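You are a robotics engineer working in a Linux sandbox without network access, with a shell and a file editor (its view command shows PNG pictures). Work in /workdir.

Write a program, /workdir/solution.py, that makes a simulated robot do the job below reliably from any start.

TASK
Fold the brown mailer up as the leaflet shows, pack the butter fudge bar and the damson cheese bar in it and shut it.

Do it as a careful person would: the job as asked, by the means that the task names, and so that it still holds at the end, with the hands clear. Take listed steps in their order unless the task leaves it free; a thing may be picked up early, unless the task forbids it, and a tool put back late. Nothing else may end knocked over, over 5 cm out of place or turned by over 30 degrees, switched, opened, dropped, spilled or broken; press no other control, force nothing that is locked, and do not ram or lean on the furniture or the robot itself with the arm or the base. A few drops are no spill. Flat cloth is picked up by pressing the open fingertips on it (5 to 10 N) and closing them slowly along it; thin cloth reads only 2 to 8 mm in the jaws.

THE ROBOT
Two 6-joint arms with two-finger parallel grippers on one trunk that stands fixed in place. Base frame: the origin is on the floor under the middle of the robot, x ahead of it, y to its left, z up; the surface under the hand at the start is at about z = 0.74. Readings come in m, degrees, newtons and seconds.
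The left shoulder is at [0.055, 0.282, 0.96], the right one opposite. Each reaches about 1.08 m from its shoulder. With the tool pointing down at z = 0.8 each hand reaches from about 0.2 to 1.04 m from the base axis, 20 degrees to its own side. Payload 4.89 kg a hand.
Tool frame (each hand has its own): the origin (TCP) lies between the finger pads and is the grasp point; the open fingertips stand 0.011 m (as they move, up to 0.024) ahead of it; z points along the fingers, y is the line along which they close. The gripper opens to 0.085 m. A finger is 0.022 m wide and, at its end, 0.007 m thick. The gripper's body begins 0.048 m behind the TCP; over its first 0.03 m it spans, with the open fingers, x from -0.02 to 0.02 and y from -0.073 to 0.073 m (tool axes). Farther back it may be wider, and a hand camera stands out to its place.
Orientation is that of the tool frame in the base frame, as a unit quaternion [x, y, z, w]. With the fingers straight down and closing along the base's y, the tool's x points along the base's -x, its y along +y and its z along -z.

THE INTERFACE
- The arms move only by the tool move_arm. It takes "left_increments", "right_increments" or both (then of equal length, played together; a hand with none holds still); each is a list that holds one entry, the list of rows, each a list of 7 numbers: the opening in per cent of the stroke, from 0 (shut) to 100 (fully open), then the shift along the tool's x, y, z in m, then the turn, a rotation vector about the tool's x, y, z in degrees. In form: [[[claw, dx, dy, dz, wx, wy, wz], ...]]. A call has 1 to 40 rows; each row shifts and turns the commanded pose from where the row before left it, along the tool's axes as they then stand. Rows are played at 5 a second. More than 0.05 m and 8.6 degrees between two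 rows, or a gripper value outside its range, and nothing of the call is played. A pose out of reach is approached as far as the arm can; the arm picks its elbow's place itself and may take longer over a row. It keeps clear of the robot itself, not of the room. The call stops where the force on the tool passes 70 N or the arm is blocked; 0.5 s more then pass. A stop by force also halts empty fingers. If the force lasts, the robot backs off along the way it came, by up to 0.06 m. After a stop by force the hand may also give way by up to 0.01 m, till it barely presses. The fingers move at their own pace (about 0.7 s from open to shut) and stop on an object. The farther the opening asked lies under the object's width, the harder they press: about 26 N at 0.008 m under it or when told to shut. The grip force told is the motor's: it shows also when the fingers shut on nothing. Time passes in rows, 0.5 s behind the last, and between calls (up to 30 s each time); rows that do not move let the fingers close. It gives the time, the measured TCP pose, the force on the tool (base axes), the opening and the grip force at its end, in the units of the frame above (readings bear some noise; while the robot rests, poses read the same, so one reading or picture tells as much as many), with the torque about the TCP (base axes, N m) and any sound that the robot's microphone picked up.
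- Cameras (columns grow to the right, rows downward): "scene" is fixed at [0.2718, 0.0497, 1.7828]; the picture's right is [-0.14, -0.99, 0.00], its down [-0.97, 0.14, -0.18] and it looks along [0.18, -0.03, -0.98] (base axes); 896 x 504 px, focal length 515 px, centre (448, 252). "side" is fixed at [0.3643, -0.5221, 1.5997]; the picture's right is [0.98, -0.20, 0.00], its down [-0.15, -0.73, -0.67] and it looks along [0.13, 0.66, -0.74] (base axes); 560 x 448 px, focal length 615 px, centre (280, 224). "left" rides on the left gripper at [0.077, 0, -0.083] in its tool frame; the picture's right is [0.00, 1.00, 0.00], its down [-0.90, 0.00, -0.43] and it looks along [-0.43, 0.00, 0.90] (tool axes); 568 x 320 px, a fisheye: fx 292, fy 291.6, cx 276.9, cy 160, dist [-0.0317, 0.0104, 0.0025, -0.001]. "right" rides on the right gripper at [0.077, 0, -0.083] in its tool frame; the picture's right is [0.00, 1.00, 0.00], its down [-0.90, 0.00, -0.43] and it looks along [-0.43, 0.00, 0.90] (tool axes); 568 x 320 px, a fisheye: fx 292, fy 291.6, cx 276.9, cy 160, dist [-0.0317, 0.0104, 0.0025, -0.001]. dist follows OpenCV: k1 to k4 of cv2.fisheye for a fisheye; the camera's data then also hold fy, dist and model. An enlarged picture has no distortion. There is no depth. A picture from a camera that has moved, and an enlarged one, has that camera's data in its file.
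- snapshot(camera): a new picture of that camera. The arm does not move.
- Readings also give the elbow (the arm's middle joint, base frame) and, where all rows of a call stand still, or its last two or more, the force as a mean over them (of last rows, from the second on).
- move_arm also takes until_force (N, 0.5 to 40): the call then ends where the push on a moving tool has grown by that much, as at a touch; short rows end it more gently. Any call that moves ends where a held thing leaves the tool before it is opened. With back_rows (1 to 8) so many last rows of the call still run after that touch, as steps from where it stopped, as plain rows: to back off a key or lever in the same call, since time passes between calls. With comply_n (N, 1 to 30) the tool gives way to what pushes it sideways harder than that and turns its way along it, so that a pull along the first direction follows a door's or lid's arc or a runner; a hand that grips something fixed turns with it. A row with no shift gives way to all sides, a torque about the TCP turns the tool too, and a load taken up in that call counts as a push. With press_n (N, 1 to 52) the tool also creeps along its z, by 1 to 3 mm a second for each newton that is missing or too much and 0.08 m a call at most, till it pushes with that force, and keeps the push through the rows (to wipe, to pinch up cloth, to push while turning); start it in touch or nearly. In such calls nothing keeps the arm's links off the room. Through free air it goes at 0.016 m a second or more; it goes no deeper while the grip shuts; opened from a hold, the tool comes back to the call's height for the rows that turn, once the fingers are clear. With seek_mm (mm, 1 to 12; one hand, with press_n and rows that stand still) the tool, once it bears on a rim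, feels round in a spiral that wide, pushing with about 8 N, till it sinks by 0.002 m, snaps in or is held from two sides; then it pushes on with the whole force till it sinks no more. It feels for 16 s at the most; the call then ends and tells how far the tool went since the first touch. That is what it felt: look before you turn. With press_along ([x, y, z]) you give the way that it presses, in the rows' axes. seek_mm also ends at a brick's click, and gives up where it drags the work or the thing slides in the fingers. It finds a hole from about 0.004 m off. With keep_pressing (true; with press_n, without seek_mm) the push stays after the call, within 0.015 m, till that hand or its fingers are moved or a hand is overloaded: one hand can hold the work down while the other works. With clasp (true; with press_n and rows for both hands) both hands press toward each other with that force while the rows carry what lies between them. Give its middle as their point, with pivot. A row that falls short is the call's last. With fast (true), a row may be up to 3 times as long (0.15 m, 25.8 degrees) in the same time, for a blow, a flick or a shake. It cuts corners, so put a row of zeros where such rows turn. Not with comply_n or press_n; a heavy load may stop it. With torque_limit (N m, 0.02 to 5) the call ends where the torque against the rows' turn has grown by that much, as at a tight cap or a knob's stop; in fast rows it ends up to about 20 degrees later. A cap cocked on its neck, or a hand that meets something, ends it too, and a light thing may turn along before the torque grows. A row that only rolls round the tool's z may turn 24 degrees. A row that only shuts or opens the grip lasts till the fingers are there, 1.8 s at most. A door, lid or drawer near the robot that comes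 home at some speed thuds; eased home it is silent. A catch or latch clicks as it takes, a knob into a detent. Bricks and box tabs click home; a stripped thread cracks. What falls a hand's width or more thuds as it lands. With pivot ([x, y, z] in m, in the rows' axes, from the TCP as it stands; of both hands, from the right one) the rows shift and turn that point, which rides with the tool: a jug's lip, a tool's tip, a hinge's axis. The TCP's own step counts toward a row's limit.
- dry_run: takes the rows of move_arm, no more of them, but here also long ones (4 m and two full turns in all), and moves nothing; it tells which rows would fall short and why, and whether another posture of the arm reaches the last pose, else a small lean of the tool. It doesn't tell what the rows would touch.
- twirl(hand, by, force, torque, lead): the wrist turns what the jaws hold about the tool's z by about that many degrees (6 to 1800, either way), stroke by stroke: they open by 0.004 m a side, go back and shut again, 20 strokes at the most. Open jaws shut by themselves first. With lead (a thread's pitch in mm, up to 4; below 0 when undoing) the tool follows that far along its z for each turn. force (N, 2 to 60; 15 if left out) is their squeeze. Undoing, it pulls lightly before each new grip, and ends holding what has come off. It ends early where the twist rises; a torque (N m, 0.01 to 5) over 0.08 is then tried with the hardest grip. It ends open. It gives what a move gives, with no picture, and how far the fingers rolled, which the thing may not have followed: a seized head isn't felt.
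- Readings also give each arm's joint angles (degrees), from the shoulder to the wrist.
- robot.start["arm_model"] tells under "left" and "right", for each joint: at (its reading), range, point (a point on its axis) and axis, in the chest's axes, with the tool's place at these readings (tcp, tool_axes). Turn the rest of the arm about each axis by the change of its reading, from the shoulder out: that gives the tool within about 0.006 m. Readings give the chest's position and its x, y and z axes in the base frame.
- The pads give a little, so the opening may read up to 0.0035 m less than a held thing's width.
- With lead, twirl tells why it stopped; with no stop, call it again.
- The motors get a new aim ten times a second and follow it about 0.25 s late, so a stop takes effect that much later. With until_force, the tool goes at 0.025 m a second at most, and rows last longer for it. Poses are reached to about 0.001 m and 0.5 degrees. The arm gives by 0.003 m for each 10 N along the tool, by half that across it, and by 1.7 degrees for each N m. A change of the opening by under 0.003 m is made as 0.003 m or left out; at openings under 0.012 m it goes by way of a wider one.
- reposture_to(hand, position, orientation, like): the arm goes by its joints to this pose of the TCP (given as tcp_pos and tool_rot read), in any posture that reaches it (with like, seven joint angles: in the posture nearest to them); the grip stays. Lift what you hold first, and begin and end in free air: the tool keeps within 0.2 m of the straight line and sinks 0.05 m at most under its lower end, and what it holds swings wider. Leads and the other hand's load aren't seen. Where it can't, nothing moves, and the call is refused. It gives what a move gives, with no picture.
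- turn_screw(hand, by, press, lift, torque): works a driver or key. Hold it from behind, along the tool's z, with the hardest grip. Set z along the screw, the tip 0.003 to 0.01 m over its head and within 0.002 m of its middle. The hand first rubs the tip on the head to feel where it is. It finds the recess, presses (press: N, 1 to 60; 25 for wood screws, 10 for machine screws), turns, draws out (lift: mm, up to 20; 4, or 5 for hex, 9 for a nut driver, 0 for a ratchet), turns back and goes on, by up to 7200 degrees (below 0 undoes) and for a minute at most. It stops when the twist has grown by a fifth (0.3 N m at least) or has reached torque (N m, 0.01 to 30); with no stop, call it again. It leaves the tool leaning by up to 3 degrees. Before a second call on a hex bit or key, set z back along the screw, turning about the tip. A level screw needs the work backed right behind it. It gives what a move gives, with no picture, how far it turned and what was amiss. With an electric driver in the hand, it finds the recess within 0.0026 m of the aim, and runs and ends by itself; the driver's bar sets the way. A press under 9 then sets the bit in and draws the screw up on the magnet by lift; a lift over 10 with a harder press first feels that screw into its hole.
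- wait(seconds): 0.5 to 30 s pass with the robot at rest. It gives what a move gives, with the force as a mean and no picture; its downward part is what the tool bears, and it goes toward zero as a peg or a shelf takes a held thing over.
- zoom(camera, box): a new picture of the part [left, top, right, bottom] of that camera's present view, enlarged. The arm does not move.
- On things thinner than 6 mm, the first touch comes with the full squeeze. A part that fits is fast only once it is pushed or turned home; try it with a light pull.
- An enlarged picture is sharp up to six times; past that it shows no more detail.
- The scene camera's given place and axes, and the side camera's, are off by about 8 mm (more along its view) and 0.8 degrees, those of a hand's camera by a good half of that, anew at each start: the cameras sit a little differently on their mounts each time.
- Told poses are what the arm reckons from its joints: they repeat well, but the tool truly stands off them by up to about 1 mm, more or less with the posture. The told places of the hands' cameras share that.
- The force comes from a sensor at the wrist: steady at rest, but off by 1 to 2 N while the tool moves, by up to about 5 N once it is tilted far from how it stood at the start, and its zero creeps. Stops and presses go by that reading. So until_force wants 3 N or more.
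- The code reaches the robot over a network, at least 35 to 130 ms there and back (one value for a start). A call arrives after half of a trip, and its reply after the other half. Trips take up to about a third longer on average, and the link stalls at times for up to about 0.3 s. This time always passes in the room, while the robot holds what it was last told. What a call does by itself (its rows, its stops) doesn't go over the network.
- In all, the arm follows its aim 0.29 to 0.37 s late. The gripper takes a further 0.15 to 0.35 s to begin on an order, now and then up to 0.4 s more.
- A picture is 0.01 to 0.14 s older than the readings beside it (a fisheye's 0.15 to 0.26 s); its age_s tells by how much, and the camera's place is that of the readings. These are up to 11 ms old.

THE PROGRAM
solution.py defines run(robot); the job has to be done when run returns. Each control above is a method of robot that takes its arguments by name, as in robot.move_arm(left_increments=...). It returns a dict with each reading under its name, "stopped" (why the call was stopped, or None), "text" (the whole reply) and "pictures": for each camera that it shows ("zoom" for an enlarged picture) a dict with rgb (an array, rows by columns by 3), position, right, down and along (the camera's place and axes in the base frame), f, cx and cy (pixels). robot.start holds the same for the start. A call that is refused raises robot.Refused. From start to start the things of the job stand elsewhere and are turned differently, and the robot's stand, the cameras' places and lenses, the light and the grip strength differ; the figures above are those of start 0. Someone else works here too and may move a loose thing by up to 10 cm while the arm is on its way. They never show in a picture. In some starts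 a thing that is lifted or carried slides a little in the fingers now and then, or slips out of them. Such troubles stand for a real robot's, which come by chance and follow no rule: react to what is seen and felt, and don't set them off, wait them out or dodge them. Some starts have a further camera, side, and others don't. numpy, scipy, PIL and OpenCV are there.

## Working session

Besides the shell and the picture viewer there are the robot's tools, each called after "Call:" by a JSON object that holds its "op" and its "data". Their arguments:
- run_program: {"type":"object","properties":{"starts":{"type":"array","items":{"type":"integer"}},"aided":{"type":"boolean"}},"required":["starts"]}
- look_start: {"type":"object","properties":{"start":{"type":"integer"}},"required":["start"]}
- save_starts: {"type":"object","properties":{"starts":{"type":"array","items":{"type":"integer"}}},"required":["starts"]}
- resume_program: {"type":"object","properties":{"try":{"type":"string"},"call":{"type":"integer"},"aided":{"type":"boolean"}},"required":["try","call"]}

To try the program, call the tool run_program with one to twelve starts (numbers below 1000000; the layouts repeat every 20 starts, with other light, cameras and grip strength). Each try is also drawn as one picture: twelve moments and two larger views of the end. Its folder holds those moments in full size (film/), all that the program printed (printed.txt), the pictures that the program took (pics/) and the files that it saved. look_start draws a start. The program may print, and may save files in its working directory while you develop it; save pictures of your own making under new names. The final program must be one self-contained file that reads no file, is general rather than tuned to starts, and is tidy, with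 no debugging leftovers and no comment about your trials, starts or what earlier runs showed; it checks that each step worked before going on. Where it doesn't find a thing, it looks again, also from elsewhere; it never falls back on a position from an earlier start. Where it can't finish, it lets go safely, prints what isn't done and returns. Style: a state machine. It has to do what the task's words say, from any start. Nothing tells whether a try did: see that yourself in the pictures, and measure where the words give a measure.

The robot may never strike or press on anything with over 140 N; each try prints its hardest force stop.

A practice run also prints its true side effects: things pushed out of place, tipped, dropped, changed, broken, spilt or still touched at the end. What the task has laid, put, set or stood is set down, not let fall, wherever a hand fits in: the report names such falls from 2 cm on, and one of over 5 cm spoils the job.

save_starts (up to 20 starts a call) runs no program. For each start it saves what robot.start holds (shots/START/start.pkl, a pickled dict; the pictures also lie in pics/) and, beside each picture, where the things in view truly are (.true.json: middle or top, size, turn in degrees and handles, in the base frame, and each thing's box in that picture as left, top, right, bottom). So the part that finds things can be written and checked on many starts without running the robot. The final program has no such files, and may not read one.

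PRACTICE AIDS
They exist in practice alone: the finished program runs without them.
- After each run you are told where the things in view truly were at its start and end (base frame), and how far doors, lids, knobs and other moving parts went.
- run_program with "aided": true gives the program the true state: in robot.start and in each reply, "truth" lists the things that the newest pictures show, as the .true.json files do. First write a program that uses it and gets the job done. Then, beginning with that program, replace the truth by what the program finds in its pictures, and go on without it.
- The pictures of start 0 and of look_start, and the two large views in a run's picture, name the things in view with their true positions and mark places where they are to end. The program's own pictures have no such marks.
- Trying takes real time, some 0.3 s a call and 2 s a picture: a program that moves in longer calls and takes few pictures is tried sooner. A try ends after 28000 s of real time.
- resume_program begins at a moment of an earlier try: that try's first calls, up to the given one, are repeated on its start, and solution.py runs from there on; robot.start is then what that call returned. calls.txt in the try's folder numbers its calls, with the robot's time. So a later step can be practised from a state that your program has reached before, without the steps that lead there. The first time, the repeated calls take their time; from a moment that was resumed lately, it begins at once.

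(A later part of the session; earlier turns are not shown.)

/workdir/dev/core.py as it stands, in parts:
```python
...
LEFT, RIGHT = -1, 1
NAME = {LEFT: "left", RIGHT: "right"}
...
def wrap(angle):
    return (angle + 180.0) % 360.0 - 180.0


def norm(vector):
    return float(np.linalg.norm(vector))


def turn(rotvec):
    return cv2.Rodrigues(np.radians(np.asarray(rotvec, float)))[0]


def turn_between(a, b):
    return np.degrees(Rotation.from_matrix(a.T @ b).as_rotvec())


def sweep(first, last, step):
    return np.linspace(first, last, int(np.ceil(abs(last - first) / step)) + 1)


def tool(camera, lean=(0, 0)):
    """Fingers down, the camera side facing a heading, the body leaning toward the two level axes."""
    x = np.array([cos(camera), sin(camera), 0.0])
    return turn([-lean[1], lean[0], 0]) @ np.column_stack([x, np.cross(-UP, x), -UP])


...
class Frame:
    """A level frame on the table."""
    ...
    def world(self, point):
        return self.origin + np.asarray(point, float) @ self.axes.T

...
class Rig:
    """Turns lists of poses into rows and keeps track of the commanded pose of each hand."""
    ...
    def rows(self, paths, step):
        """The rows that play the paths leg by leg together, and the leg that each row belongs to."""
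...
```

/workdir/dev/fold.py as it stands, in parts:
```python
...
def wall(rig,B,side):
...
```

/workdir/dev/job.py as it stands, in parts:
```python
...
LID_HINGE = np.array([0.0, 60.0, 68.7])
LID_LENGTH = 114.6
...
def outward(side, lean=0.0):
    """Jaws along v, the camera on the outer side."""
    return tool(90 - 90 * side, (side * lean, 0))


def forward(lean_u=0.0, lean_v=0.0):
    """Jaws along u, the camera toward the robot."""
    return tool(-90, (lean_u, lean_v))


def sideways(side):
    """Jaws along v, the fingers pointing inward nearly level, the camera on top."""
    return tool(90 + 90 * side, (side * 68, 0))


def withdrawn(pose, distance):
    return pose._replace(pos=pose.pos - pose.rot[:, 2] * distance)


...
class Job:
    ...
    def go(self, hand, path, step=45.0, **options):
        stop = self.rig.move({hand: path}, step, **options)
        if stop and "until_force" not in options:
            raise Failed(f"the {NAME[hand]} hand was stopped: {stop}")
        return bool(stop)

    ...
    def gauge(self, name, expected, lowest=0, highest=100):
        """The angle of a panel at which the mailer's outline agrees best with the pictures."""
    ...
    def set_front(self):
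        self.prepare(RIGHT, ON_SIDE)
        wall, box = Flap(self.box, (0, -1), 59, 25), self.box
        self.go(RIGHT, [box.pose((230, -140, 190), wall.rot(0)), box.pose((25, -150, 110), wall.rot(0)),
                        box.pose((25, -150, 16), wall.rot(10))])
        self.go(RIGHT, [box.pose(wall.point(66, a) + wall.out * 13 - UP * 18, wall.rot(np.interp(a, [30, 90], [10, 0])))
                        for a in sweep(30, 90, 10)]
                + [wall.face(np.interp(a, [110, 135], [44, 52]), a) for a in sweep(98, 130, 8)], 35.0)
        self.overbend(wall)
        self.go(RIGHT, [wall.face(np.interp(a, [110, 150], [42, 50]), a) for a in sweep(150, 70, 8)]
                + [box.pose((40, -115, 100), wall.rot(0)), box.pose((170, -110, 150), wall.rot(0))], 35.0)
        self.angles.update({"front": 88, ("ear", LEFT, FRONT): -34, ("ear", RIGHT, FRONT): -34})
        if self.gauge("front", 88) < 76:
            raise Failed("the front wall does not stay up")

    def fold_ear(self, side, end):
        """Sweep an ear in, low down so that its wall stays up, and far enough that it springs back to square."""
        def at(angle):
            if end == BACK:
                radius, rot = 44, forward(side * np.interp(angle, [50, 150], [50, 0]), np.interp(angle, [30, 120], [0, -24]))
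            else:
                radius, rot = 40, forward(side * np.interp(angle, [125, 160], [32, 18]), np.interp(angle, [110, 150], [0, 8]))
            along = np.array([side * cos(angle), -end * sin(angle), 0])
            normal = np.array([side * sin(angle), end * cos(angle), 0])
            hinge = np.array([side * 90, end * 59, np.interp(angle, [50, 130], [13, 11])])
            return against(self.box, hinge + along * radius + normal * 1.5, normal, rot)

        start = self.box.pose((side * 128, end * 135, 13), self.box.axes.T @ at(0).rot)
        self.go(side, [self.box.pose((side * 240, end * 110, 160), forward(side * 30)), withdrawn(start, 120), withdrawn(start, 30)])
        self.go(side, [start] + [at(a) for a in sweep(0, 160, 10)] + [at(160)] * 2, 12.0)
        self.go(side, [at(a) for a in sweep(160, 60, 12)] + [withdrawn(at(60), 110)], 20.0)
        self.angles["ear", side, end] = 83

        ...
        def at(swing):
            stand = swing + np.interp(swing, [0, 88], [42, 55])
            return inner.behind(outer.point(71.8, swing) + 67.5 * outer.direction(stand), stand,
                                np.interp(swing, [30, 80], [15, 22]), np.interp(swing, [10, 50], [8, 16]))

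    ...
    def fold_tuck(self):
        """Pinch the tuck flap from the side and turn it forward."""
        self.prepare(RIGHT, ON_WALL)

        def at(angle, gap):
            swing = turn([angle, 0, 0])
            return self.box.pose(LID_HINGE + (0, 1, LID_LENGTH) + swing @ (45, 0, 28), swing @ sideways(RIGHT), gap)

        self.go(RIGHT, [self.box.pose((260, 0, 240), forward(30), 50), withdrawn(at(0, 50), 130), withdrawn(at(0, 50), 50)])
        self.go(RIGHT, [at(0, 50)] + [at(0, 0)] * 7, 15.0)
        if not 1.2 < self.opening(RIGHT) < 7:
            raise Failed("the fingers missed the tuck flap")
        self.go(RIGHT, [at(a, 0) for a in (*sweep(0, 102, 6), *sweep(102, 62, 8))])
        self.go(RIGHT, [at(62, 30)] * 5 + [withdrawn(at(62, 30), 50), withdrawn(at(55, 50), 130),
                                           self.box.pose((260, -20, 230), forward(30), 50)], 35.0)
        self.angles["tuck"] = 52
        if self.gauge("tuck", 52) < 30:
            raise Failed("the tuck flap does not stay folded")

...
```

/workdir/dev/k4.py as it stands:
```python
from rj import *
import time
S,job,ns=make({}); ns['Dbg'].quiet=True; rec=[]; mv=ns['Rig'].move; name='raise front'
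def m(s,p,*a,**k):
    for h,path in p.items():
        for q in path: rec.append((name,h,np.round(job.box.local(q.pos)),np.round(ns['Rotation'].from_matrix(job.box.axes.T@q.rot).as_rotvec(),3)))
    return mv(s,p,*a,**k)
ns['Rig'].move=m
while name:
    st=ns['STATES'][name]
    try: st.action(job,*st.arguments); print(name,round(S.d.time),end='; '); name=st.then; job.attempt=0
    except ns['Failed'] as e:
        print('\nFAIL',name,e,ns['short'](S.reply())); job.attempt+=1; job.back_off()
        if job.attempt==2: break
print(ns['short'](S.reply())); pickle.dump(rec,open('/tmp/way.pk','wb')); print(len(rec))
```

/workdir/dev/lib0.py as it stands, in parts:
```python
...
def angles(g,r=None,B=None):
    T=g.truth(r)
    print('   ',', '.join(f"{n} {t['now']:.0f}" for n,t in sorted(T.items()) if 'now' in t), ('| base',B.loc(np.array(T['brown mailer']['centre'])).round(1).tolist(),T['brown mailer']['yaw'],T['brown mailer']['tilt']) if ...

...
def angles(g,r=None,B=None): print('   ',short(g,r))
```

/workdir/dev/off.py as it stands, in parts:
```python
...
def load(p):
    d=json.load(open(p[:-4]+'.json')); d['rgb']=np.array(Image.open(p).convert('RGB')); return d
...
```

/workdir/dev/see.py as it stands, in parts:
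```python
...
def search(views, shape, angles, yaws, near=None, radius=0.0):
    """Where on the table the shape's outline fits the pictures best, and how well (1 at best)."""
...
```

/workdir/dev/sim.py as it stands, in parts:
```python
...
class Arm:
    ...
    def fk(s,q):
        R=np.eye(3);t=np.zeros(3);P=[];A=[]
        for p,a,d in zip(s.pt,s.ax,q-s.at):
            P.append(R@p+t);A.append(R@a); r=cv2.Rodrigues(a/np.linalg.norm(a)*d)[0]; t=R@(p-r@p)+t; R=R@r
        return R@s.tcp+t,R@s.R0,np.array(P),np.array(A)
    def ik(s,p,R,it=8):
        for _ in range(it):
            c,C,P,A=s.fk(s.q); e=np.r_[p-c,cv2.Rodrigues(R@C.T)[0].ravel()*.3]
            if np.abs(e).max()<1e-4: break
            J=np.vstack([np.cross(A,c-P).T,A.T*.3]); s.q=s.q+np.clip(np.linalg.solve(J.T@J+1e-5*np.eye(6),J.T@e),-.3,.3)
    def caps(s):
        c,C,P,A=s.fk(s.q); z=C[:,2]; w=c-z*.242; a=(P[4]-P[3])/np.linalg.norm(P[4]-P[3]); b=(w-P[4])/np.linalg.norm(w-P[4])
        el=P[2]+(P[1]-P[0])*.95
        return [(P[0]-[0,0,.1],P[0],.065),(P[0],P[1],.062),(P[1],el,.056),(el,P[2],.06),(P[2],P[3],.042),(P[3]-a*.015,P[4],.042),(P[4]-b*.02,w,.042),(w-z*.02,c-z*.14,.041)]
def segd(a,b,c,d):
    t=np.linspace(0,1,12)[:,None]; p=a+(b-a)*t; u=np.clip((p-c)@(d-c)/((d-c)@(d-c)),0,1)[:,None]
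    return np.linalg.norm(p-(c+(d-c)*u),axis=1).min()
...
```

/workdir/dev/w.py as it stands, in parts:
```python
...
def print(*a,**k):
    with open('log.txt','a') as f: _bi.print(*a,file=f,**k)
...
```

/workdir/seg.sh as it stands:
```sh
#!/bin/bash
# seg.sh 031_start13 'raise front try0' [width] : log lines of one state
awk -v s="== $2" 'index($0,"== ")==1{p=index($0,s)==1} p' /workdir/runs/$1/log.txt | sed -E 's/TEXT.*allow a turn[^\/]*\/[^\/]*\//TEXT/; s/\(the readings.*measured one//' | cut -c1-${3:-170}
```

```bash
cd /workdir && wc -l runs/032_start13/log.txt; head -4 runs/032_start13/log.txt | cut -c1-450; sed -E 's/ row [0-9]+ ::.*\(row [0-9]+: (the )?(.{0,32})[^;]*; short by ([0-9.]+) m and ([0-9.]+).*/ \2 \3 \4/' runs/032_start13/log.txt | cut -c1-120 | head -70
```

```text
96 runs/032_start13/log.txt
## 365 -30 -90
left left ears [-252.0, -110.0, 180.0] [0.5, 0.0, -0.87] row 19 :: left hand would fall short: row 19, 20, 21, 22, 23, 24, 25, 26, 27, 28, 29 (row 19: the arm would meet the robot's body; short by 0.036 m and 4.0 degrees; another posture of the arm reaches the last pose)
left left ears [-204.0, -135.0, 135.0] [0.53, 0.0, -0.85] row 1 :: left hand would fall short: row 1, 2, 3, 4, 5, 6, 7, 8, 9, 10 (row 1: the arm would meet the robot's body; short by 0.017 m and 1.0 degrees; another posture of the arm reaches the last pose)
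left left ears [-156.0, -135.0, 58.0] [0.53, 0.0, -0.85] row 1 :: left hand would fall short: row 1, 2, 3 (row 1: the arm would meet the robot's body; short by 0.042 m and 3.0 degrees; another posture of the arm reaches the last pose)
## 365 -30 -90
left left ears [-252.0, -110.0, 180.0] [0.5, 0.0, -0.87] arm would meet the robot's body 0.036 4.0
left left ears [-204.0, -135.0, 135.0] [0.53, 0.0, -0.85] arm would meet the robot's body 0.017 1.0
left left ears [-156.0, -135.0, 58.0] [0.53, 0.0, -0.85] arm would meet the robot's body 0.042 3.0
left left ears [-140.0, -135.0, 33.0] [0.53, 0.0, -0.85] arm would meet the robot's body 0.043 3.0
right set front [25.0, -154.0, 39.0] [-0.0, 0.17, -0.98] arm would meet the robot's body 0.034 4.0
right right ears [252.0, -110.0, 180.0] [-0.5, -0.0, -0.87] arm would meet the robot's body 0.082 10.0
right right ears [204.0, -135.0, 135.0] [-0.53, -0.0, -0.85] arm would meet the robot's body 0.06 5.0
right right ears [156.0, -135.0, 58.0] [-0.53, -0.0, -0.85] arm would meet the robot's body 0.075 6.0
right right ears [140.0, -135.0, 33.0] [-0.53, -0.0, -0.85] arm would meet the robot's body 0.086 6.0
right right ears [142.0, -72.0, 33.0] [-0.53, -0.0, -0.85] arm would meet the robot's body 0.023 2.0
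right right ears [145.0, -58.0, 33.0] [-0.53, -0.0, -0.85] arm would meet the robot's body 0.01 1.0
right fold tuck [67.0, 24.0, 187.0] [-0.93, 0.37, -0.04] joint 4 at its end (1 is at the  0.004 3.0
right fold tuck [67.0, 24.0, 183.0] [-0.93, 0.37, 0.0] joint 4 at its end (1 is at the  0.011 4.0
right fold tuck [67.0, 24.0, 179.0] [-0.93, 0.37, 0.04] joint 4 at its end (1 is at the  0.018 6.0
right fold tuck [67.0, 25.0, 176.0] [-0.93, 0.37, 0.08] joint 4 at its end (1 is at the  0.023 7.0
right fold tuck [67.0, 24.0, 181.0] [-0.93, 0.37, 0.03] joint 4 at its end (1 is at the  0.016 5.0
right fold tuck [67.0, 24.0, 186.0] [-0.93, 0.37, -0.03] joint 4 at its end (1 is at the  0.008 3.0
right fold tuck [113.0, 12.0, 209.0] [-0.93, 0.33, -0.18] arm would meet the robot's body 0.034 0.0
## 385 -30 -90
left left ears [-204.0, -135.0, 135.0] [0.53, 0.0, -0.85] arm would meet the robot's body 0.043 1.0
left left ears [-156.0, -135.0, 58.0] [0.53, 0.0, -0.85] arm would meet the robot's body 0.026 2.0
left left ears [-140.0, -135.0, 33.0] [0.53, 0.0, -0.85] arm would meet the robot's body 0.027 2.0
right set front [25.0, -154.0, 39.0] [-0.0, 0.17, -0.98] arm would meet the robot's body 0.003 0.0
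right right ears [252.0, -110.0, 180.0] [-0.5, -0.0, -0.87] arm would meet the robot's body 0.045 5.0
right right ears [204.0, -135.0, 135.0] [-0.53, -0.0, -0.85] arm would meet the robot's body 0.041 3.0
right right ears [156.0, -135.0, 58.0] [-0.53, -0.0, -0.85] arm would meet the robot's body 0.061 5.0
right right ears [140.0, -135.0, 33.0] [-0.53, -0.0, -0.85] arm would meet the robot's body 0.068 5.0
right fold tuck [67.0, 24.0, 183.0] [-0.93, 0.37, 0.0] joint 4 at its end (1 is at the  0.005 6.0
right fold tuck [67.0, 24.0, 179.0] [-0.93, 0.37, 0.04] joint 4 at its end (1 is at the  0.015 5.0
right fold tuck [67.0, 25.0, 176.0] [-0.93, 0.37, 0.08] joint 4 at its end (1 is at the  0.021 7.0
right fold tuck [67.0, 24.0, 181.0] [-0.93, 0.37, 0.03] joint 4 at its end (1 is at the  0.013 4.0
right fold tuck [67.0, 24.0, 186.0] [-0.93, 0.37, -0.03] joint 4 at its end (1 is at the  0.005 2.0
right fold tuck [113.0, 12.0, 209.0] [-0.93, 0.33, -0.18] arm would meet the robot's body 0.02 0.0
## 400 -30 -90
left left ears [-156.0, -135.0, 58.0] [0.53, 0.0, -0.85] arm would meet the robot's body 0.084 0.0
left left ears [-140.0, -135.0, 33.0] [0.53, 0.0, -0.85] arm would meet the robot's body 0.014 1.0
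right right ears [252.0, -110.0, 180.0] [-0.5, -0.0, -0.87] arm would meet the robot's body 0.011 1.0
right right ears [204.0, -135.0, 135.0] [-0.53, -0.0, -0.85] arm would meet the robot's body 0.027 2.0
right right ears [156.0, -135.0, 58.0] [-0.53, -0.0, -0.85] arm would meet the robot's body 0.048 4.0
right right ears [140.0, -135.0, 33.0] [-0.53, -0.0, -0.85] arm would meet the robot's body 0.053 4.0
right fold tuck [67.0, 24.0, 183.0] [-0.93, 0.37, 0.0] joint 4 at its end (1 is at the  0.005 6.0
right fold tuck [67.0, 24.0, 179.0] [-0.93, 0.37, 0.04] joint 4 at its end (1 is at the  0.013 5.0
right fold tuck [67.0, 25.0, 176.0] [-0.93, 0.37, 0.08] joint 4 at its end (1 is at the  0.019 6.0
right fold tuck [67.0, 24.0, 181.0] [-0.93, 0.37, 0.03] joint 4 at its end (1 is at the  0.01 4.0
right fold tuck [113.0, 12.0, 209.0] [-0.93, 0.33, -0.18] arm would meet the robot's body 0.009 0.0
## 385 -70 -90
left left ears [-156.0, -135.0, 58.0] [0.53, 0.0, -0.85] arm would meet the robot's body 0.082 0.0
right set front [25.0, -154.0, 39.0] [-0.0, 0.17, -0.98] arm would meet the robot's body 0.003 0.0
right right ears [252.0, -110.0, 180.0] [-0.5, -0.0, -0.87] arm would meet the robot's body 0.056 7.0
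right right ears [204.0, -135.0, 135.0] [-0.53, -0.0, -0.85] arm would meet the robot's body 0.053 4.0
right right ears [156.0, -135.0, 58.0] [-0.53, -0.0, -0.85] arm would meet the robot's body 0.064 5.0
right right ears [140.0, -135.0, 33.0] [-0.53, -0.0, -0.85] arm would meet the robot's body 0.077 6.0
right right ears [142.0, -72.0, 33.0] [-0.53, -0.0, -0.85] arm would meet the robot's body 0.017 1.0
right fold tuck [67.0, 27.0, 198.0] [-0.93, 0.34, -0.15] arm would meet the robot's body 0.006 8.0
right fold tuck [67.0, 26.0, 195.0] [-0.93, 0.36, -0.12] arm would meet the robot's body 0.014 5.0
right fold tuck [67.0, 25.0, 191.0] [-0.93, 0.37, -0.08] arm would meet the robot's body 0.018 6.0
right fold tuck [67.0, 24.0, 187.0] [-0.93, 0.37, -0.04] arm would meet the robot's body 0.022 8.0
right fold tuck [67.0, 24.0, 183.0] [-0.93, 0.37, 0.0] arm can't take that pose from th 0.014 5.0
right fold tuck [67.0, 24.0, 179.0] [-0.93, 0.37, 0.04] arm can't take that pose from th 0.013 5.0
right fold tuck [67.0, 25.0, 176.0] [-0.93, 0.37, 0.08] arm can't take that pose from th 0.019 7.0
right fold tuck [67.0, 24.0, 181.0] [-0.93, 0.37, 0.03] arm can't take that pose from th 0.014 5.0
right fold tuck [67.0, 24.0, 186.0] [-0.93, 0.37, -0.03] arm would meet the robot's body 0.023 8.0
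right fold tuck [67.0, 25.0, 191.0] [-0.93, 0.37, -0.08] arm would meet the robot's body 0.018 6.0
right fold tuck [67.0, 26.0, 196.0] [-0.93, 0.35, -0.13] arm would meet the robot's body 0.012 4.0
right fold tuck [67.0, 29.0, 201.0] [-0.93, 0.33, -0.18] arm would meet the robot's body 0.004 1.0
## 385 10 -90
left left ears [-252.0, -110.0, 180.0] [0.5, 0.0, -0.87] arm would meet the robot's body 0.032 4.0
left left ears [-204.0, -135.0, 135.0] [0.53, 0.0, -0.85] arm would meet the robot's body 0.026 2.0
left left ears [-156.0, -135.0, 58.0] [0.53, 0.0, -0.85] arm would meet the robot's body 0.046 4.0
```

```bash
cd /workdir && sed -E 's/ row [0-9]+ ::.*\(row [0-9]+: (the )?(.{0,32})[^;]*; short by ([0-9.]+) m and ([0-9.]+).*/ \2 \3 \4/' runs/032_start13/log.txt | cut -c1-120 | tail -26 | grep -v 'ears'
python3 - <<'E'
src=open('dev/core.py').read()+'''
def run(robot):
    rig=Rig(robot); start=dict(rig.aim); log=open('log.txt','w')
    def dry(hand,poses):
        pose=start[hand]; rows=[]
        for q in poses:
            rows.append([50,*(pose.rot.T@(q.pos-pose.pos)/1000).tolist(),*turn_between(pose.rot,q.rot).tolist()]); pose=q
        text=robot.dry_run(**{NAME[hand]+'_increments':[rows]})['text']; m=re.search(r'row (\\d+)',text)
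        return (int(m.group(1)),re.search(r'row \\d+: (.{0,14})',text).group(1)) if m and 'short' in text else (0,'')
    X=np.arange(500,300,-8)
    for hand in NAME:
      for tip in ((128,-120,13),(128,-75,13)):
        print('##',NAME[hand],tip,file=log)
        for head in (-90,-70,-50,-110):
            o=[]
            for lu,lv in ((0,0),(10,0),(20,0),(32,0),(45,0),(0,8),(20,8),(32,8),(45,8),(32,16)):
                rot=tool(-90+hand*(head+90),(hand*lu,lv)); k,why=dry(hand,[Frame(x,-30,-90).pose((hand*tip[0],*tip[1:]),rot) for x in X])
                o.append(f"{lu},{lv}:{X[k-1] if k else 0}{why[:1] if why[:1]!='t' else ''}")
            print(head,*o,file=log)
    for hand in NAME:
      for x,y in ((370,-30),(390,-30),(390,-70),(390,10),(480,-30),(570,-30)):
        o=[]; A=np.arange(0,121,4)
        for lean in (68,76,82,90):
            P=[Frame(x,y,-90).pose((hand*260,0,240),tool(-90,(hand*30,0)))]
            for a in A:
                sw=turn([a,0,0]); P.append(Frame(x,y,-90).pose(np.array([0,61,183.3])+sw@(hand*45,0,28),sw@tool(90+90*hand,(hand*lean,0))))
            k,why=dry(hand,P); o.append(f"{lean}:{A[k-2] if k>1 else -k} {why}")
        print(NAME[hand],x,y,*o,sep=' | ',file=log)
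'''
open('solution.py','w').write(src)
E
```

```text
right set front [25.0, -154.0, 39.0] [-0.0, 0.17, -0.98] arm would meet the robot's body 0.003 0.0
right fold tuck [67.0, 24.0, 183.0] [-0.93, 0.37, 0.0] joint 4 at its end (1 is at the  0.006 7.0
right fold tuck [67.0, 24.0, 179.0] [-0.93, 0.37, 0.04] joint 4 at its end (1 is at the  0.018 5.0
right fold tuck [67.0, 25.0, 176.0] [-0.93, 0.37, 0.08] joint 4 at its end (1 is at the  0.024 7.0
right fold tuck [67.0, 24.0, 181.0] [-0.93, 0.37, 0.03] joint 4 at its end (1 is at the  0.015 5.0
right fold tuck [67.0, 24.0, 186.0] [-0.93, 0.37, -0.03] joint 4 at its end (1 is at the  0.006 2.0
right fold tuck [184.0, -8.0, 232.0] [-0.93, 0.31, -0.22] arm would meet the robot's body 0.064 6.0
## 560 -30 -90
right raise back [25.0, 297.0, 42.0] [0.0, -0.26, -0.97] joint 3 at its end (1 is at the  0.009 2.0
right raise back [25.0, 291.0, 30.0] [0.0, -0.26, -0.97] joint 3 at its end (1 is at the  0.007 1.0
right raise back [25.0, 251.0, 79.0] [-0.0, -0.37, -0.93] joint 3 at its end (1 is at the  0.005 2.0
right raise back [25.0, 255.0, 62.0] [-0.0, -0.37, -0.93] joint 3 at its end (1 is at the  0.007 0.0
right raise back [25.0, 263.0, 59.0] [-0.0, -0.37, -0.93] joint 3 at its end (1 is at the  0.014 3.0
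right raise back [25.0, 263.0, 72.0] [-0.0, -0.37, -0.93] joint 3 at its end (1 is at the  0.016 4.0
right raise back [25.0, 262.0, 84.0] [-0.0, -0.37, -0.93] joint 3 at its end (1 is at the  0.016 4.0
right raise back [25.0, 259.0, 97.0] [-0.0, -0.37, -0.93] joint 3 at its end (1 is at the  0.016 4.0
right raise back [25.0, 256.0, 109.0] [-0.0, -0.37, -0.93] joint 3 at its end (1 is at the  0.013 3.0
right raise back [25.0, 252.0, 121.0] [-0.0, -0.37, -0.93] joint 3 at its end (1 is at the  0.013 3.0
right raise back [25.0, 248.0, 133.0] [-0.0, -0.37, -0.93] joint 3 at its end (1 is at the  0.012 3.0
right raise back [25.0, 242.0, 144.0] [-0.0, -0.37, -0.93] joint 3 at its end (1 is at the  0.009 2.0
right set back [25.0, 268.0, 181.0] [0.0, -0.26, -0.97] joint 3 at its end (1 is at the  0.029 0.0
```

Call:
{"op": "run_program", "data": {"starts": [13]}}

```text
start 13: the program ran to its end; ended at 11 s after 208 calls; force stops 0; side effects: none; picture: runs/033_start13/film.png
truly, at the start (base frame, m): brown mailer middle [0.381, -0.046, 0.741], turned -59.0 degrees; butter fudge bar middle [0.53, 0.222, 0.75], turned 154.0 degrees; brown mailer inside top [0.385, -0.044, 0.743], turned -59.0 degrees; damson cheese bar middle [0.513, -0.349, 0.75], turned -139.0 degrees; brown mailer right inner wall middle [0.486, -0.217, 0.741], turned to 0.0 degrees (shut 90.0, open 0.0); brown mailer left lid wing middle [0.483, 0.141, 0.741], turned to 0.0 degrees (shut 90.0, open 0.0); brown mailer tuck flap middle [0.612, 0.095, 0.741], turned to -0.0 degrees (shut 90.0, open 0.0); brown mailer lid middle [0.538, 0.05, 0.741], turned to -0.0 degrees (shut 90.0, open 0.0); brown mailer right wall top middle [0.467, -0.186, 0.741], turned to 0.0 degrees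 (shut 90.0, open 0.0); brown mailer left back ear middle [0.399, 0.101, 0.741], turned to 0.0 degrees (shut 90.0, open 0.0); brown mailer right outer wall middle [0.448, -0.154, 0.741], turned to -0.0 degrees (shut 90.0, open 0.0); brown mailer back wall middle [0.461, 0.002, 0.741], turned to -0.0 degrees (shut 90.0, open 0.0); leaflet middle [0.802, 0.044, 0.873], turned -76.0 degrees; brown mailer right back ear middle [0.52, -0.098, 0.741], turned to 0.0 degrees (shut 90.0, open 0.0); brown mailer right lid wing middle [0.594, -0.041, 0.741], turned to 0.0 degrees (shut 90.0, open 0.0); brown mailer right front ear middle [0.364, -0.193, 0.741], turned to -0.0 degrees (shut 90.0, open 0.0)
truly, at the end (base frame, m): brown mailer middle [0.381, -0.046, 0.741], turned -59.0 degrees; butter fudge bar middle [0.53, 0.222, 0.75], turned 154.0 degrees; brown mailer inside top [0.385, -0.044, 0.743], turned -59.0 degrees; damson cheese bar middle [0.513, -0.349, 0.75], turned -139.0 degrees; brown mailer right inner wall middle [0.486, -0.217, 0.741], turned to 0.0 degrees (shut 90.0, open 0.0); brown mailer left lid wing middle [0.483, 0.141, 0.741], turned to 0.0 degrees (shut 90.0, open 0.0); brown mailer tuck flap middle [0.612, 0.095, 0.741], turned to -0.0 degrees (shut 90.0, open 0.0); brown mailer lid middle [0.538, 0.05, 0.741], turned to -0.0 degrees (shut 90.0, open 0.0); brown mailer right wall top middle [0.467, -0.186, 0.741], turned to 0.0 degrees (shut 90.0, open 0.0); brown mailer left back ear middle [0.399, 0.101, 0.741], turned to 0.0 degrees (shut 90.0, open 0.0); brown mailer right outer wall middle [0.448, -0.154, 0.741], turned to -0.0 degrees (shut 90.0, open 0.0); brown mailer back wall middle [0.461, 0.002, 0.741], turned to -0.0 degrees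 (shut 90.0, open 0.0); leaflet middle [0.802, 0.044, 0.873], turned -76.0 degrees; brown mailer right back ear middle [0.52, -0.098, 0.741], turned to 0.0 degrees (shut 90.0, open 0.0); brown mailer right lid wing middle [0.594, -0.041, 0.741], turned to 0.0 degrees (shut 90.0, open 0.0); brown mailer right front ear middle [0.364, -0.193, 0.741], turned to -0.0 degrees (shut 90.0, open 0.0)
truly, parts that move: brown mailer right inner wall turns from 90 (shut) to 0 (open) degrees: 0 at the start, 0 to 0 on the way, 0 at the end; brown mailer left lid wing turns from 90 (shut) to 0 (open) degrees: 0 at the start, 0 to 0 on the way, 0 at the end; brown mailer tuck flap turns from 90 (shut) to 0 (open) degrees: -0 at the start, -0 to -0 on the way, -0 at the end; brown mailer lid turns from 90 (shut) to 0 (open) degrees: -0 at the start, -0 to -0 on the way, -0 at the end; brown mailer right wall top turns from 90 (shut) to 0 (open) degrees: 0 at the start, 0 to 0 on the way, 0 at the end; brown mailer left back ear turns from 90 (shut) to 0 (open) degrees: 0 at the start, 0 to 0 on the way, 0 at the end; brown mailer right outer wall turns from 90 (shut) to 0 (open) degrees: -0 at the start, -0 to -0 on the way, -0 at the end; brown mailer back wall turns from 90 (shut) to 0 (open) degrees: -0 at the start, -0 to -0 on the way, -0 at the end
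```

```bash
cd /workdir && cat runs/033_start13/log.txt
```

```text
## left (128, -120, 13)
-90 0,0:0 10,0:0 20,0:332 32,0:396 45,0:428 0,8:0 20,8:0 32,8:348 45,8:388 32,16:316
-70 0,0:0 10,0:0 20,0:332 32,0:388 45,0:420 0,8:0 20,8:0 32,8:356 45,8:388 32,16:308
-50 0,0:316 10,0:316 20,0:332 32,0:388 45,0:420 0,8:316 20,8:316 32,8:356 45,8:388 32,16:316
-110 0,0:0 10,0:308 20,0:332 32,0:388 45,0:420 0,8:0 20,8:308 32,8:348 45,8:388 32,16:308
## left (128, -75, 13)
-90 0,0:0 10,0:0 20,0:0 32,0:348 45,0:380 0,8:0 20,8:0 32,8:308 45,8:340 32,16:0
-70 0,0:0 10,0:0 20,0:0 32,0:348 45,0:380 0,8:0 20,8:0 32,8:308 45,8:340 32,16:0
-50 0,0:0 10,0:0 20,0:0 32,0:348 45,0:380 0,8:0 20,8:0 32,8:308 45,8:340 32,16:0
-110 0,0:0 10,0:0 20,0:0 32,0:348 45,0:380 0,8:0 20,8:0 32,8:308 45,8:340 32,16:0
## right (128, -120, 13)
-90 0,0:0 10,0:340 20,0:388 32,0:428 45,0:444 0,8:0 20,8:348 32,8:388 45,8:404 32,16:348
-70 0,0:0 10,0:340 20,0:388 32,0:428 45,0:444 0,8:0 20,8:348 32,8:388 45,8:404 32,16:348
-50 0,0:316 10,0:340 20,0:388 32,0:428 45,0:444 0,8:316 20,8:348 32,8:388 45,8:404 32,16:348
-110 0,0:0 10,0:340 20,0:388 32,0:428 45,0:444 0,8:0 20,8:356 32,8:388 45,8:404 32,16:348
## right (128, -75, 13)
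-90 0,0:0 10,0:0 20,0:348 32,0:380 45,0:396 0,8:0 20,8:308 32,8:340 45,8:364 32,16:308
-70 0,0:0 10,0:0 20,0:348 32,0:380 45,0:396 0,8:0 20,8:308 32,8:348 45,8:364 32,16:0
-50 0,0:0 10,0:0 20,0:348 32,0:380 45,0:396 0,8:0 20,8:308 32,8:340 45,8:364 32,16:308
-110 0,0:0 10,0:0 20,0:348 32,0:380 45,0:396 0,8:0 20,8:308 32,8:340 45,8:364 32,16:308
left | 370 | -30 | 68:84 joint 4 at its | 76:92 joint 4 at its | 82:108 joint 4 at its | 90:0 the arm can't 
left | 390 | -30 | 68:88 joint 4 at its | 76:96 joint 4 at its | 82:112 joint 4 at its | 90:0 the arm can't 
left | 390 | -70 | 68:92 joint 4 at its | 76:100 joint 4 at its | 82:112 joint 4 at its | 90:0 the arm can't 
left | 390 | 10 | 68:88 joint 4 at its | 76:100 joint 4 at its | 82:108 joint 4 at its | 90:0 
left | 480 | -30 | 68:104 joint 4 at its | 76:112 joint 4 at its | 82:0  | 90:0 the arm can't 
left | 570 | -30 | 68:120 joint 4 at its | 76:0  | 82:0  | 90:0 
right | 370 | -30 | 68:84 joint 4 at its | 76:96 joint 4 at its | 82:0  | 90:0 
right | 390 | -30 | 68:88 joint 4 at its | 76:100 joint 4 at its | 82:0  | 90:0 
right | 390 | -70 | 68:92 joint 4 at its | 76:0  | 82:0  | 90:0 
right | 390 | 10 | 68:88 joint 4 at its | 76:96 joint 4 at its | 82:112 joint 4 at its | 90:0 
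right | 480 | -30 | 68:100 joint 4 at its | 76:108 joint 4 at its | 82:112 joint 4 at its | 90:0 
right | 570 | -30 | 68:112 joint 4 at its | 76:112 joint 4 at its | 82:112 joint 4 at its | 90:0 
```

```bash
cd /workdir/dev && cat > k5.py <<'E'
from sim import *
exec(open('core.py').read())
def solve(h,P):
    A=Arm(h); c,C,_,_=A.fk(A.q); w=Rotation.from_matrix(C.T@P.rot).as_rotvec()
    for t in np.linspace(0,1,12): A.ik(c+(P.pos/1000-c)*t,C@Rotation.from_rotvec(w*t).as_matrix(),12)
    return A
if __name__=='__main__':
  np.set_printoptions(precision=0,suppress=True,linewidth=200)
  for hand,tip,lu,lv,x in ((-1,-120,20,0,332),(-1,-120,32,0,392),(-1,-120,45,0,424),(-1,-120,32,8,352),(-1,-120,45,8,388),(1,-120,10,0,340),(1,-120,20,0,388),(1,-120,32,0,428),(1,-120,45,0,444),(1,-120,20,8,348),(1,-120,32,16,348),(1,-120,45,8,404),(1,-120,0,0,300)):
    P=Frame(x+4,-30,-90).pose((hand*128,tip,13),tool(-90,(hand*lu,lv))); A=solve(NAME[hand],P); c=A.caps(); _,_,J,_=A.fk(A.q)
    print(hand,lu,lv,x,np.degrees(A.q),'wrist',(P.pos-P.rot[:,2]*242),'J4',J[3]*1000,[[round(segd(*c[i][:2],*c[j][:2])*1000) for j in(0,1,2)] for i in(4,5,6,7)])
E
python3 k5.py
```

```text
-1 20 0 332 [ 27.  13. 160. 182.  72.  29.] wrist [ 216.  189. 1002.] J4 [187. 347. 986.] [[148, 148, 131], [148, 148, 137], [185, 128, 118], [280, 248, 222]]
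-1 32 0 392 [ 12.  21. 159. 187.  59.  14.] wrist [276. 239. 978.] J4 [204. 383. 966.] [[149, 149, 131], [149, 149, 137], [186, 129, 120], [278, 248, 218]]
-1 45 0 424 [  0.  30. 159. 190.  45.   0.] wrist [308. 286. 941.] J4 [208. 413. 941.] [[148, 149, 131], [148, 149, 138], [185, 130, 120], [276, 248, 218]]
-1 32 8 352 [ 12.  16. 160. 175.  57.  12.] wrist [271. 238. 976.] J4 [200. 383. 978.] [[145, 145, 131], [145, 145, 134], [184, 126, 114], [276, 244, 227]]
-1 45 8 388 [  0.  25. 160. 174.  45.  -4.] wrist [305. 285. 938.] J4 [207. 412. 956.] [[147, 147, 131], [147, 147, 136], [185, 127, 116], [276, 246, 230]]
1 10 0 340 [ 23.   4. 160. 168.  81.  23.] wrist [ 224. -204. 1014.] J4 [ 182. -360. 1007.] [[144, 144, 131], [144, 144, 133], [183, 125, 113], [276, 239, 229]]
1 20 0 388 [  9.   8. 161. 172.  70.  10.] wrist [ 272. -249. 1002.] J4 [ 194. -390.  996.] [[142, 142, 131], [142, 142, 131], [182, 123, 111], [275, 239, 225]]
1 32 0 428 [ -3.  15. 160. 173.  58.  -3.] wrist [ 312. -299.  978.] J4 [ 206. -420.  981.] [[147, 147, 131], [147, 147, 136], [185, 127, 116], [277, 245, 230]]
1 45 0 444 [-13.  22. 160. 169.  47. -19.] wrist [ 328. -346.  941.] J4 [ 204. -447.  963.] [[146, 146, 131], [146, 146, 135], [185, 127, 115], [275, 243, 232]]
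1 20 8 348 [ 10.   3. 160. 159.  69.   9.] wrist [ 268. -248. 1000.] J4 [ 191. -390. 1008.] [[143, 143, 131], [143, 143, 131], [183, 125, 111], [273, 231, 231]]
1 32 16 348 [ -3.   6. 160. 147.  59.  -8.] wrist [ 301. -297.  968.] J4 [ 201. -419. 1002.] [[147, 147, 131], [147, 147, 136], [188, 131, 116], [271, 223, 223]]
1 45 8 404 [-14.  16. 160. 154.  49. -22.] wrist [ 321. -345.  938.] J4 [ 202. -447.  976.] [[145, 145, 131], [145, 145, 133], [185, 128, 114], [271, 231, 231]]
1 0 0 300 [ 37.   2. 157. 159.  90.  37.] wrist [ 184. -158. 1018.] J4 [ 181. -320. 1018.] [[168, 167, 131], [168, 167, 155], [200, 149, 135], [290, 257, 254]]
```

```bash
cd /workdir && python3 - <<'E'
s=open('dev/job.py').read()
s=s.replace('''                radius, rot = 40, forward(side * np.interp(angle, [125, 160], [32, 18]), np.interp(angle, [110, 150], [0, 8]))
''','''                lean = np.interp(angle, [-30, 10, 50, 125, 160], [5, 16, 32, 32, 18])
                radius, rot = 40, forward(side * lean, np.interp(angle, [110, 150], [0, 8]))
''')
s=s.replace('''        start = self.box.pose((side * 128, end * 135, 13), self.box.axes.T @ at(0).rot)
        self.go(side, [self.box.pose((side * 240, end * 110, 160), forward(side * 30)), withdrawn(start, 120), withdrawn(start, 30)])
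''','''        start = self.box.pose((side * 128, end * 132, 13), self.box.axes.T @ at(-30).rot)
        wide = self.box.pose((side * 240, 110, 160), forward(side * 30)) if end == BACK else \\
            self.box.pose((side * 200, -70, 150), forward())
        self.go(side, [wide, withdrawn(start, 120), withdrawn(start, 30)])
''')
s=s.replace('''                        box.pose((25, -150, 16), wall.rot(10))])''','''                        box.pose((25, -146, 16), wall.rot(4))])''').replace("wall.rot(np.interp(a, [30, 90], [10, 0])))","wall.rot(np.interp(a, [30, 50, 90], [6, 8, 0])))")
s=s.replace('''        self.go(RIGHT, [at(a, 0) for a in (*sweep(0, 102, 6), *sweep(102, 62, 8))])
        self.go(RIGHT, [at(62, 30)] * 5 + [withdrawn(at(62, 30), 50), withdrawn(at(55, 50), 130),
                                           self.box.pose((260, -20, 230), forward(30), 50)], 35.0)
        self.angles["tuck"] = 52
        if self.gauge("tuck", 52) < 30:
''','''        self.go(RIGHT, [at(a, 0) for a in (*sweep(0, 86, 6), *sweep(86, 48, 8))])
        self.go(RIGHT, [at(48, 30)] * 5 + [at(48, 30, 100), at(30, 50, 170), self.box.pose((260, 0, 230), forward(25), 50)], 35.0)
        self.angles["tuck"] = 42
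        if self.gauge("tuck", 42) < 27:
''').replace('''        def at(angle, gap):
            swing = turn([angle, 0, 0])
            return self.box.pose(LID_HINGE + (0, 1, LID_LENGTH) + swing @ (45, 0, 28), swing @ sideways(RIGHT), gap)
''','''        def at(angle, gap, u=45.0):
            swing = turn([angle, 0, 0])
            return self.box.pose(LID_HINGE + (0, 1, LID_LENGTH) + swing @ (u, 0, 28), swing @ sideways(RIGHT, 72), gap)
''').replace('''def sideways(side):''','''def sideways(side, lean=68.0):''').replace("(side * 68, 0))","(side * lean, 0))")
open('dev/job.py','w').write(s)
E
cat > dev/k6.py <<'E'
from k5 import *
rec=pickle.load(open('/tmp/way.pk','rb'))
for X,Y,YAW in eval(sys.argv[1]) if (sys:=__import__('sys')) else 0:
    box=Frame(X,Y,YAW); bad={}
    for hand in NAME:
        A=Arm(NAME[hand]); p0,R0,_,_=A.fk(A.q)
        for n,h,p,r in rec:
            if h!=hand or n.startswith('pack') and abs(p[0])>260: continue
            p1=box.world(p)/1000; R1=box.axes@Rotation.from_rotvec(r).as_matrix(); w=Rotation.from_matrix(R0.T@R1).as_rotvec(); k=int(max(norm(p1-p0)/.04,norm(w)/.2))+1
            for t in np.linspace(0,1,k+1)[1:]:
                A.ik(p0+(p1-p0)*t,R0@Rotation.from_rotvec(w*t).as_matrix(),5); q=np.degrees(A.q)
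                for nm,v in (('elbow',q[2]-159),('far',12-q[2]),('pitch',q[3]-270),('sing',12-abs(wrap(2*q[4]))/2),('roll',abs(q[5])-168),('sh',max(q[1]-108,-90-q[1]))):
                    if v>0 and v>bad.get((n,NAME[hand][0],nm),(0,))[0]: bad[n,NAME[hand][0],nm]=(round(v,1),*p.astype(int).tolist())
            p0,R0=p1,R1
    print(X,Y,YAW,'; '.join(f"{' '.join(k)} {v}" for k,v in bad.items()))
E
cd dev; sed -i 's/ns\[.Dbg.\].quiet=True; rec/ns["Dbg"].quiet=False; rec/' k4.py; python3 k4.py > /tmp/full.txt; grep -A3 FAIL /tmp/full.txt | cut -c1-200; tail -2 /tmp/full.txt | cut -c1-200; python3 k6.py "[(380,-30,-90),(390,-75,-97),(390,-75,-83),(390,15,-97),(390,15,-83),(525,-30,-90),(525,15,-83),(525,-75,-97)]"
```

```text
FAIL right wing a wing of the lid still stands out BW91 FW86 LBE90 LFE90 LIW90 LOW90 LWT90 RBE90 RFE90 RIW90 ROW90 RWT90 TF39 @17,-77,1 y-38 b(-22,-43,13 y-40) d(29,-78,13 y-37)
485s [lF36] r(289,-10,298) o85 | BW91 FW86 LBE90 LFE90 LIW90 LOW90 LWT90 RBE90 RFE90 RIW90 ROW90 RWT90 TF39 @17,-77,1 y-38 b(-22,-43,13 y-40) d(29,-78,13 y-37) left_pada|table=9 left_padb|table=10
486s [lF36] r(289,-10,298) o85 | BW91 FW86 LBE90 LFE90 LIW90 LOW90 LWT90 RBE90 RFE90 RIW90 ROW90 RWT90 TF39 @17,-77,1 y-38 b(-22,-43,13 y-40) d(29,-78,13 y-37) left_pada|table=9 left_padb|table=10
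487s [lF36] r(255,-10,215) o85 | BW91 FW86 LBE90 LFE90 LIW90 LOW90 LWT90 RBE90 RFE90 RIW90 ROW90 RWT90 TF39 @17,-77,1 y-38 b(-22,-43,13 y-40) d(29,-78,13 y-37) left_pada|table=9 left_padb|table=10
shut 585; BW91 FW86 LBE90 LFE90 LIW90 LLW93 LOW90 LWT90 L91 RBE90 RFE90 RIW90 RLW93 ROW90 RWT90 TF89 @0,0,1 y0 b(-51,3,13 y-3) d(11,7,13 y0)
1311
380 -30 -90 fold tuck r sing (np.float64(2.9), 67, 26, 186); fold tuck r pitch (np.float64(7.6), 67, 26, 186)
390 -75 -97 right ears r elbow (np.float64(1.6), 138, -37, 33); pack damson r elbow (np.float64(2.3), 215, -6, 43); fold tuck r elbow (np.float64(1.9), 67, 31, 202); fold tuck r sing (np.float64(6.2), 67, 26, 186); fold tuck r pitch (np.float64(13.0), 67, 26, 186)
390 -75 -83 fold tuck r sing (np.float64(6.0), 67, 26, 186)
390 15 -97 right ears r elbow (np.float64(1.2), 216, 10, 106); fold tuck r pitch (np.float64(11.4), 67, 26, 186); fold tuck r elbow (np.float64(0.0), 189, 44, 213)
390 15 -83 left ears l elbow (np.float64(1.3), -216, 10, 106); fold tuck r sing (np.float64(1.0), 67, 26, 186)
525 -30 -90 fold tuck r sing (np.float64(0.0), 122, 35, 207)
525 15 -83 raise back r far (np.float64(124.5), 259, -10, 225); raise back r sh (np.float64(5.0), 25, -64, 199); set back r far (np.float64(124.5), 259, -10, 225); set back r sh (np.float64(22.3), 25, 14, 43); set front r far (np.float64(139.2), 230, -140, 213); set front r sh (np.float64(31.9), 25, -132, 40); right ears r far (np.float64(145.0), 130, -132, 36); right ears r sh (np.float64(43.7), 112, 9, 31); left ears r far (np.float64(133.0), 194, 0, 2); left ears r sh (np.float64(37.5), 194, 0, 2); raise left r far (np.float64(132.8), 194, 0, 24); raise left r sh (np.float64(34.2), 194, 0, 24); raise right r far (np.float64(132.2), 220, 0, 30); raise right r sh (np.float64(32.1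), 223, 0, 20); lock right r far (np.float64(138.9), 94, -12, 120); lock right r sh (np.float64(47.4), 102, 6, 19); pack fudge r far (np.float64(131.5), 105, -24, 78); pack fudge r sh (np.float64(26.8), 105, -24, 78); pack damson r far (np.float64(141.1), 215, -6, 43); pack damson r sh (np.float64(36.3), 215, -6, 43); fold tuck r far (np.float64(137.1), 122, 35, 207); fold tuck r sh (np.float64(50.7), 67, 26, 189); fold tuck r sing (np.float64(1.0), 67, 26, 186); right wing r far (np.float64(129.0), 71, 21, 121); right wing r sh (np.float64(35.6), 51, 21, 121); left wing r far (np.float64(131.5), 105, -24, 78); left wing r sh (np.float64(26.8), 105, -24, 78); shut r far (np.float64(131.7), 105, -24, 72); shut r sh (np.float64(27.7), 105, -24, 72)
525 -75 -97 fold tuck r sing (np.float64(0.0), 122, 35, 207)
```

```bash
cd /workdir && grep -B14 'FAIL' /tmp/full.txt | sed -E 's/ (BW|FW|LBE|LFE|LIW|LOW|LWT|RBE|RFE|RIW|ROW|RWT)(8[5-9]|9[01])//g; s/[bd]\([^)]*\)//g' | cut -c1-250; ./seg.sh 031_start19 'right wing try0' 300 | sed -E 's/ (BW|FW|LBE|LFE|LIW|LOW|LWT|RBE|RFE|RIW|ROW|RWT)[0-9]+//g; s/[bd]\([^)]*\)//g'; ./seg.sh 031_start6 'right wing try0' 300 | sed -E 's/ (BW|FW|LBE|LFE|LIW|LOW|LWT|RBE|RFE|RIW|ROW|RWT)[0-9]+//g; s/[bd]\([^)]*\)//g'
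```

```text
433s [lF36] r(17,4,100) o53 | @2,0,1 y0   
434s [lF36] r(170,-40,160) o53 | @2,0,1 y0   
pack damson 434; 439s [lF36] r(93,61,227) o50 | @2,0,1 y0   
442s [lF36] r(45,61,211) o3 | L5 @2,0,1 y0   
447s [lF33] r(47,40,203) e2,0,1 F4.4,0.1,2.4 o3 | L3 TF47 @5,3,2 y0   !singular right=14 left_padb|table=11 left_pada|table=10
451s [lF36] r(260,0,230) o50 | TF41 @5,3,1 y0   left_pada|table=11 left_padb|table=12 !singular right=13
455s [lF36] r(255,-10,215) o85 | TF41 @5,3,1 y0   left_pada|table=11 left_padb|table=11
fold tuck 455; 461s [lF36] r(121,117,117) o50 | TF41 @5,3,1 y0   left_pada|table=10 left_padb|table=11
465s [lF36] r(61,47,117) o50 | L4 TF40 @20,-36,1 y-21   left_pada|table=10 left_padb|table=12 right_backb|right_lid_wing=8 right_fb|right_lid_wing=3 right_cb|right_lid_wing=4 lid|right_fb=1
469s [lF36] r(40,56,117) o14 | TF39 @20,-42,1 y-24   left_pada|table=10 left_padb|table=10 lid|right_fb=3
475s [lF36] r(188,22,151) o82 | TF39 @17,-77,1 y-38   left_pada|table=10 left_padb|table=10 lid|right_fb=1 lid|right_backb=3
478s [lF36] r(250,-10,200) o82 | TF39 @17,-77,1 y-38   left_pada|table=10 left_padb|table=10
482s [lF36] r(255,-10,215) o85 | TF39 @17,-77,1 y-38   left_pada|table=10 left_padb|table=10

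FAIL right wing a wing of the lid still stands out TF39 @17,-77,1 y-38  
== right wing try0 call 323 t=613 cpu=20
620s [lF35] r(120,118,118) F1.3,3.3,-0.1 o50 | @0,1,1 y-0   
625s [lF34] r(63,47,117) F7.0,3.0,-1.1 o56 | L2 RLW84 @4,-6,6 y-4 t3   
630s [lF36] r(42,56,118) F6.5,1.4,-0.6 o44 | L-9 RLW120 TF48 @4,-3,8 y-3 t4   
630s [lF36] r(42,56,118) F6.5,1.4,-0.6 o44 | L-9 RLW120 TF48 @4,-3,8 y-3 t4   
636s [lF35] r(188,22,151) F1.4,3.0,-0.1 o82 | RLW70 @4,-3,2 y-3   
639s [lF35] r(250,-9,200) F0.5,1.8,0.0 o82 | RLW70 TF48 @4,-3,2 y-3   
642s [lF35] r(254,-10,215) o85 | RLW70 TF48 @4,-3,2 y-3   
  gauge ('wing', 1) 69 true 69.6
Could not fold the lid's right wing: a wing of the lid still stands out.
645s [lF35] r(288,-9,298) F0.4,1.4,0.2 o85 | RLW69 TF48 @4,-3,2 y-3   
646s [lF35] r(287,-9,298) F0.4,1.5,0.2 o85 | RLW69 TF48 @4,-3,2 y-3   
648s [lF34] r(254,-9,215) F1.1,1.4,0.1 o85 | RLW69 TF48 @4,-3,2 y-3   
650s l(-136,-24,166) o49 | RLW69 TF48 @4,-3,1 y-3   
650s l(-136,-24,166) o49 | RLW69 TF48 @4,-3,1 y-3   
== right wing try0 call 284 t=561 cpu=15
567s [lF36] r(119,115,117) e-1,-1,-0 F3.9,-1.6,-0.1 o50 | @-1,1,2 y-0   
572s [lF36] r(61,45,117) F5.8,-2.2,0.1 o50 | L2 RLW127 @-1,1,2 y-1   
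576s [lF36] r(40,54,117) e-0,-2,-0 F4.4,-2.3,-0.3 o14 | RLW167 TF50 @-1,1,2 y-0   
582s [lF36] r(188,21,151) F3.2,-1.9,-1.0 o82 | L2 RLW91 @-1,1,1 y-0   
585s [lF36] r(250,-10,201) F1.3,-0.5,0.1 o82 | RLW91 TF50 @-1,1,1 y-0   
588s [lF36] r(255,-10,215) o85 | RLW91 TF50 @-1,1,1 y-1   
  gauge ('wing', 1) 89 true 91.3
```

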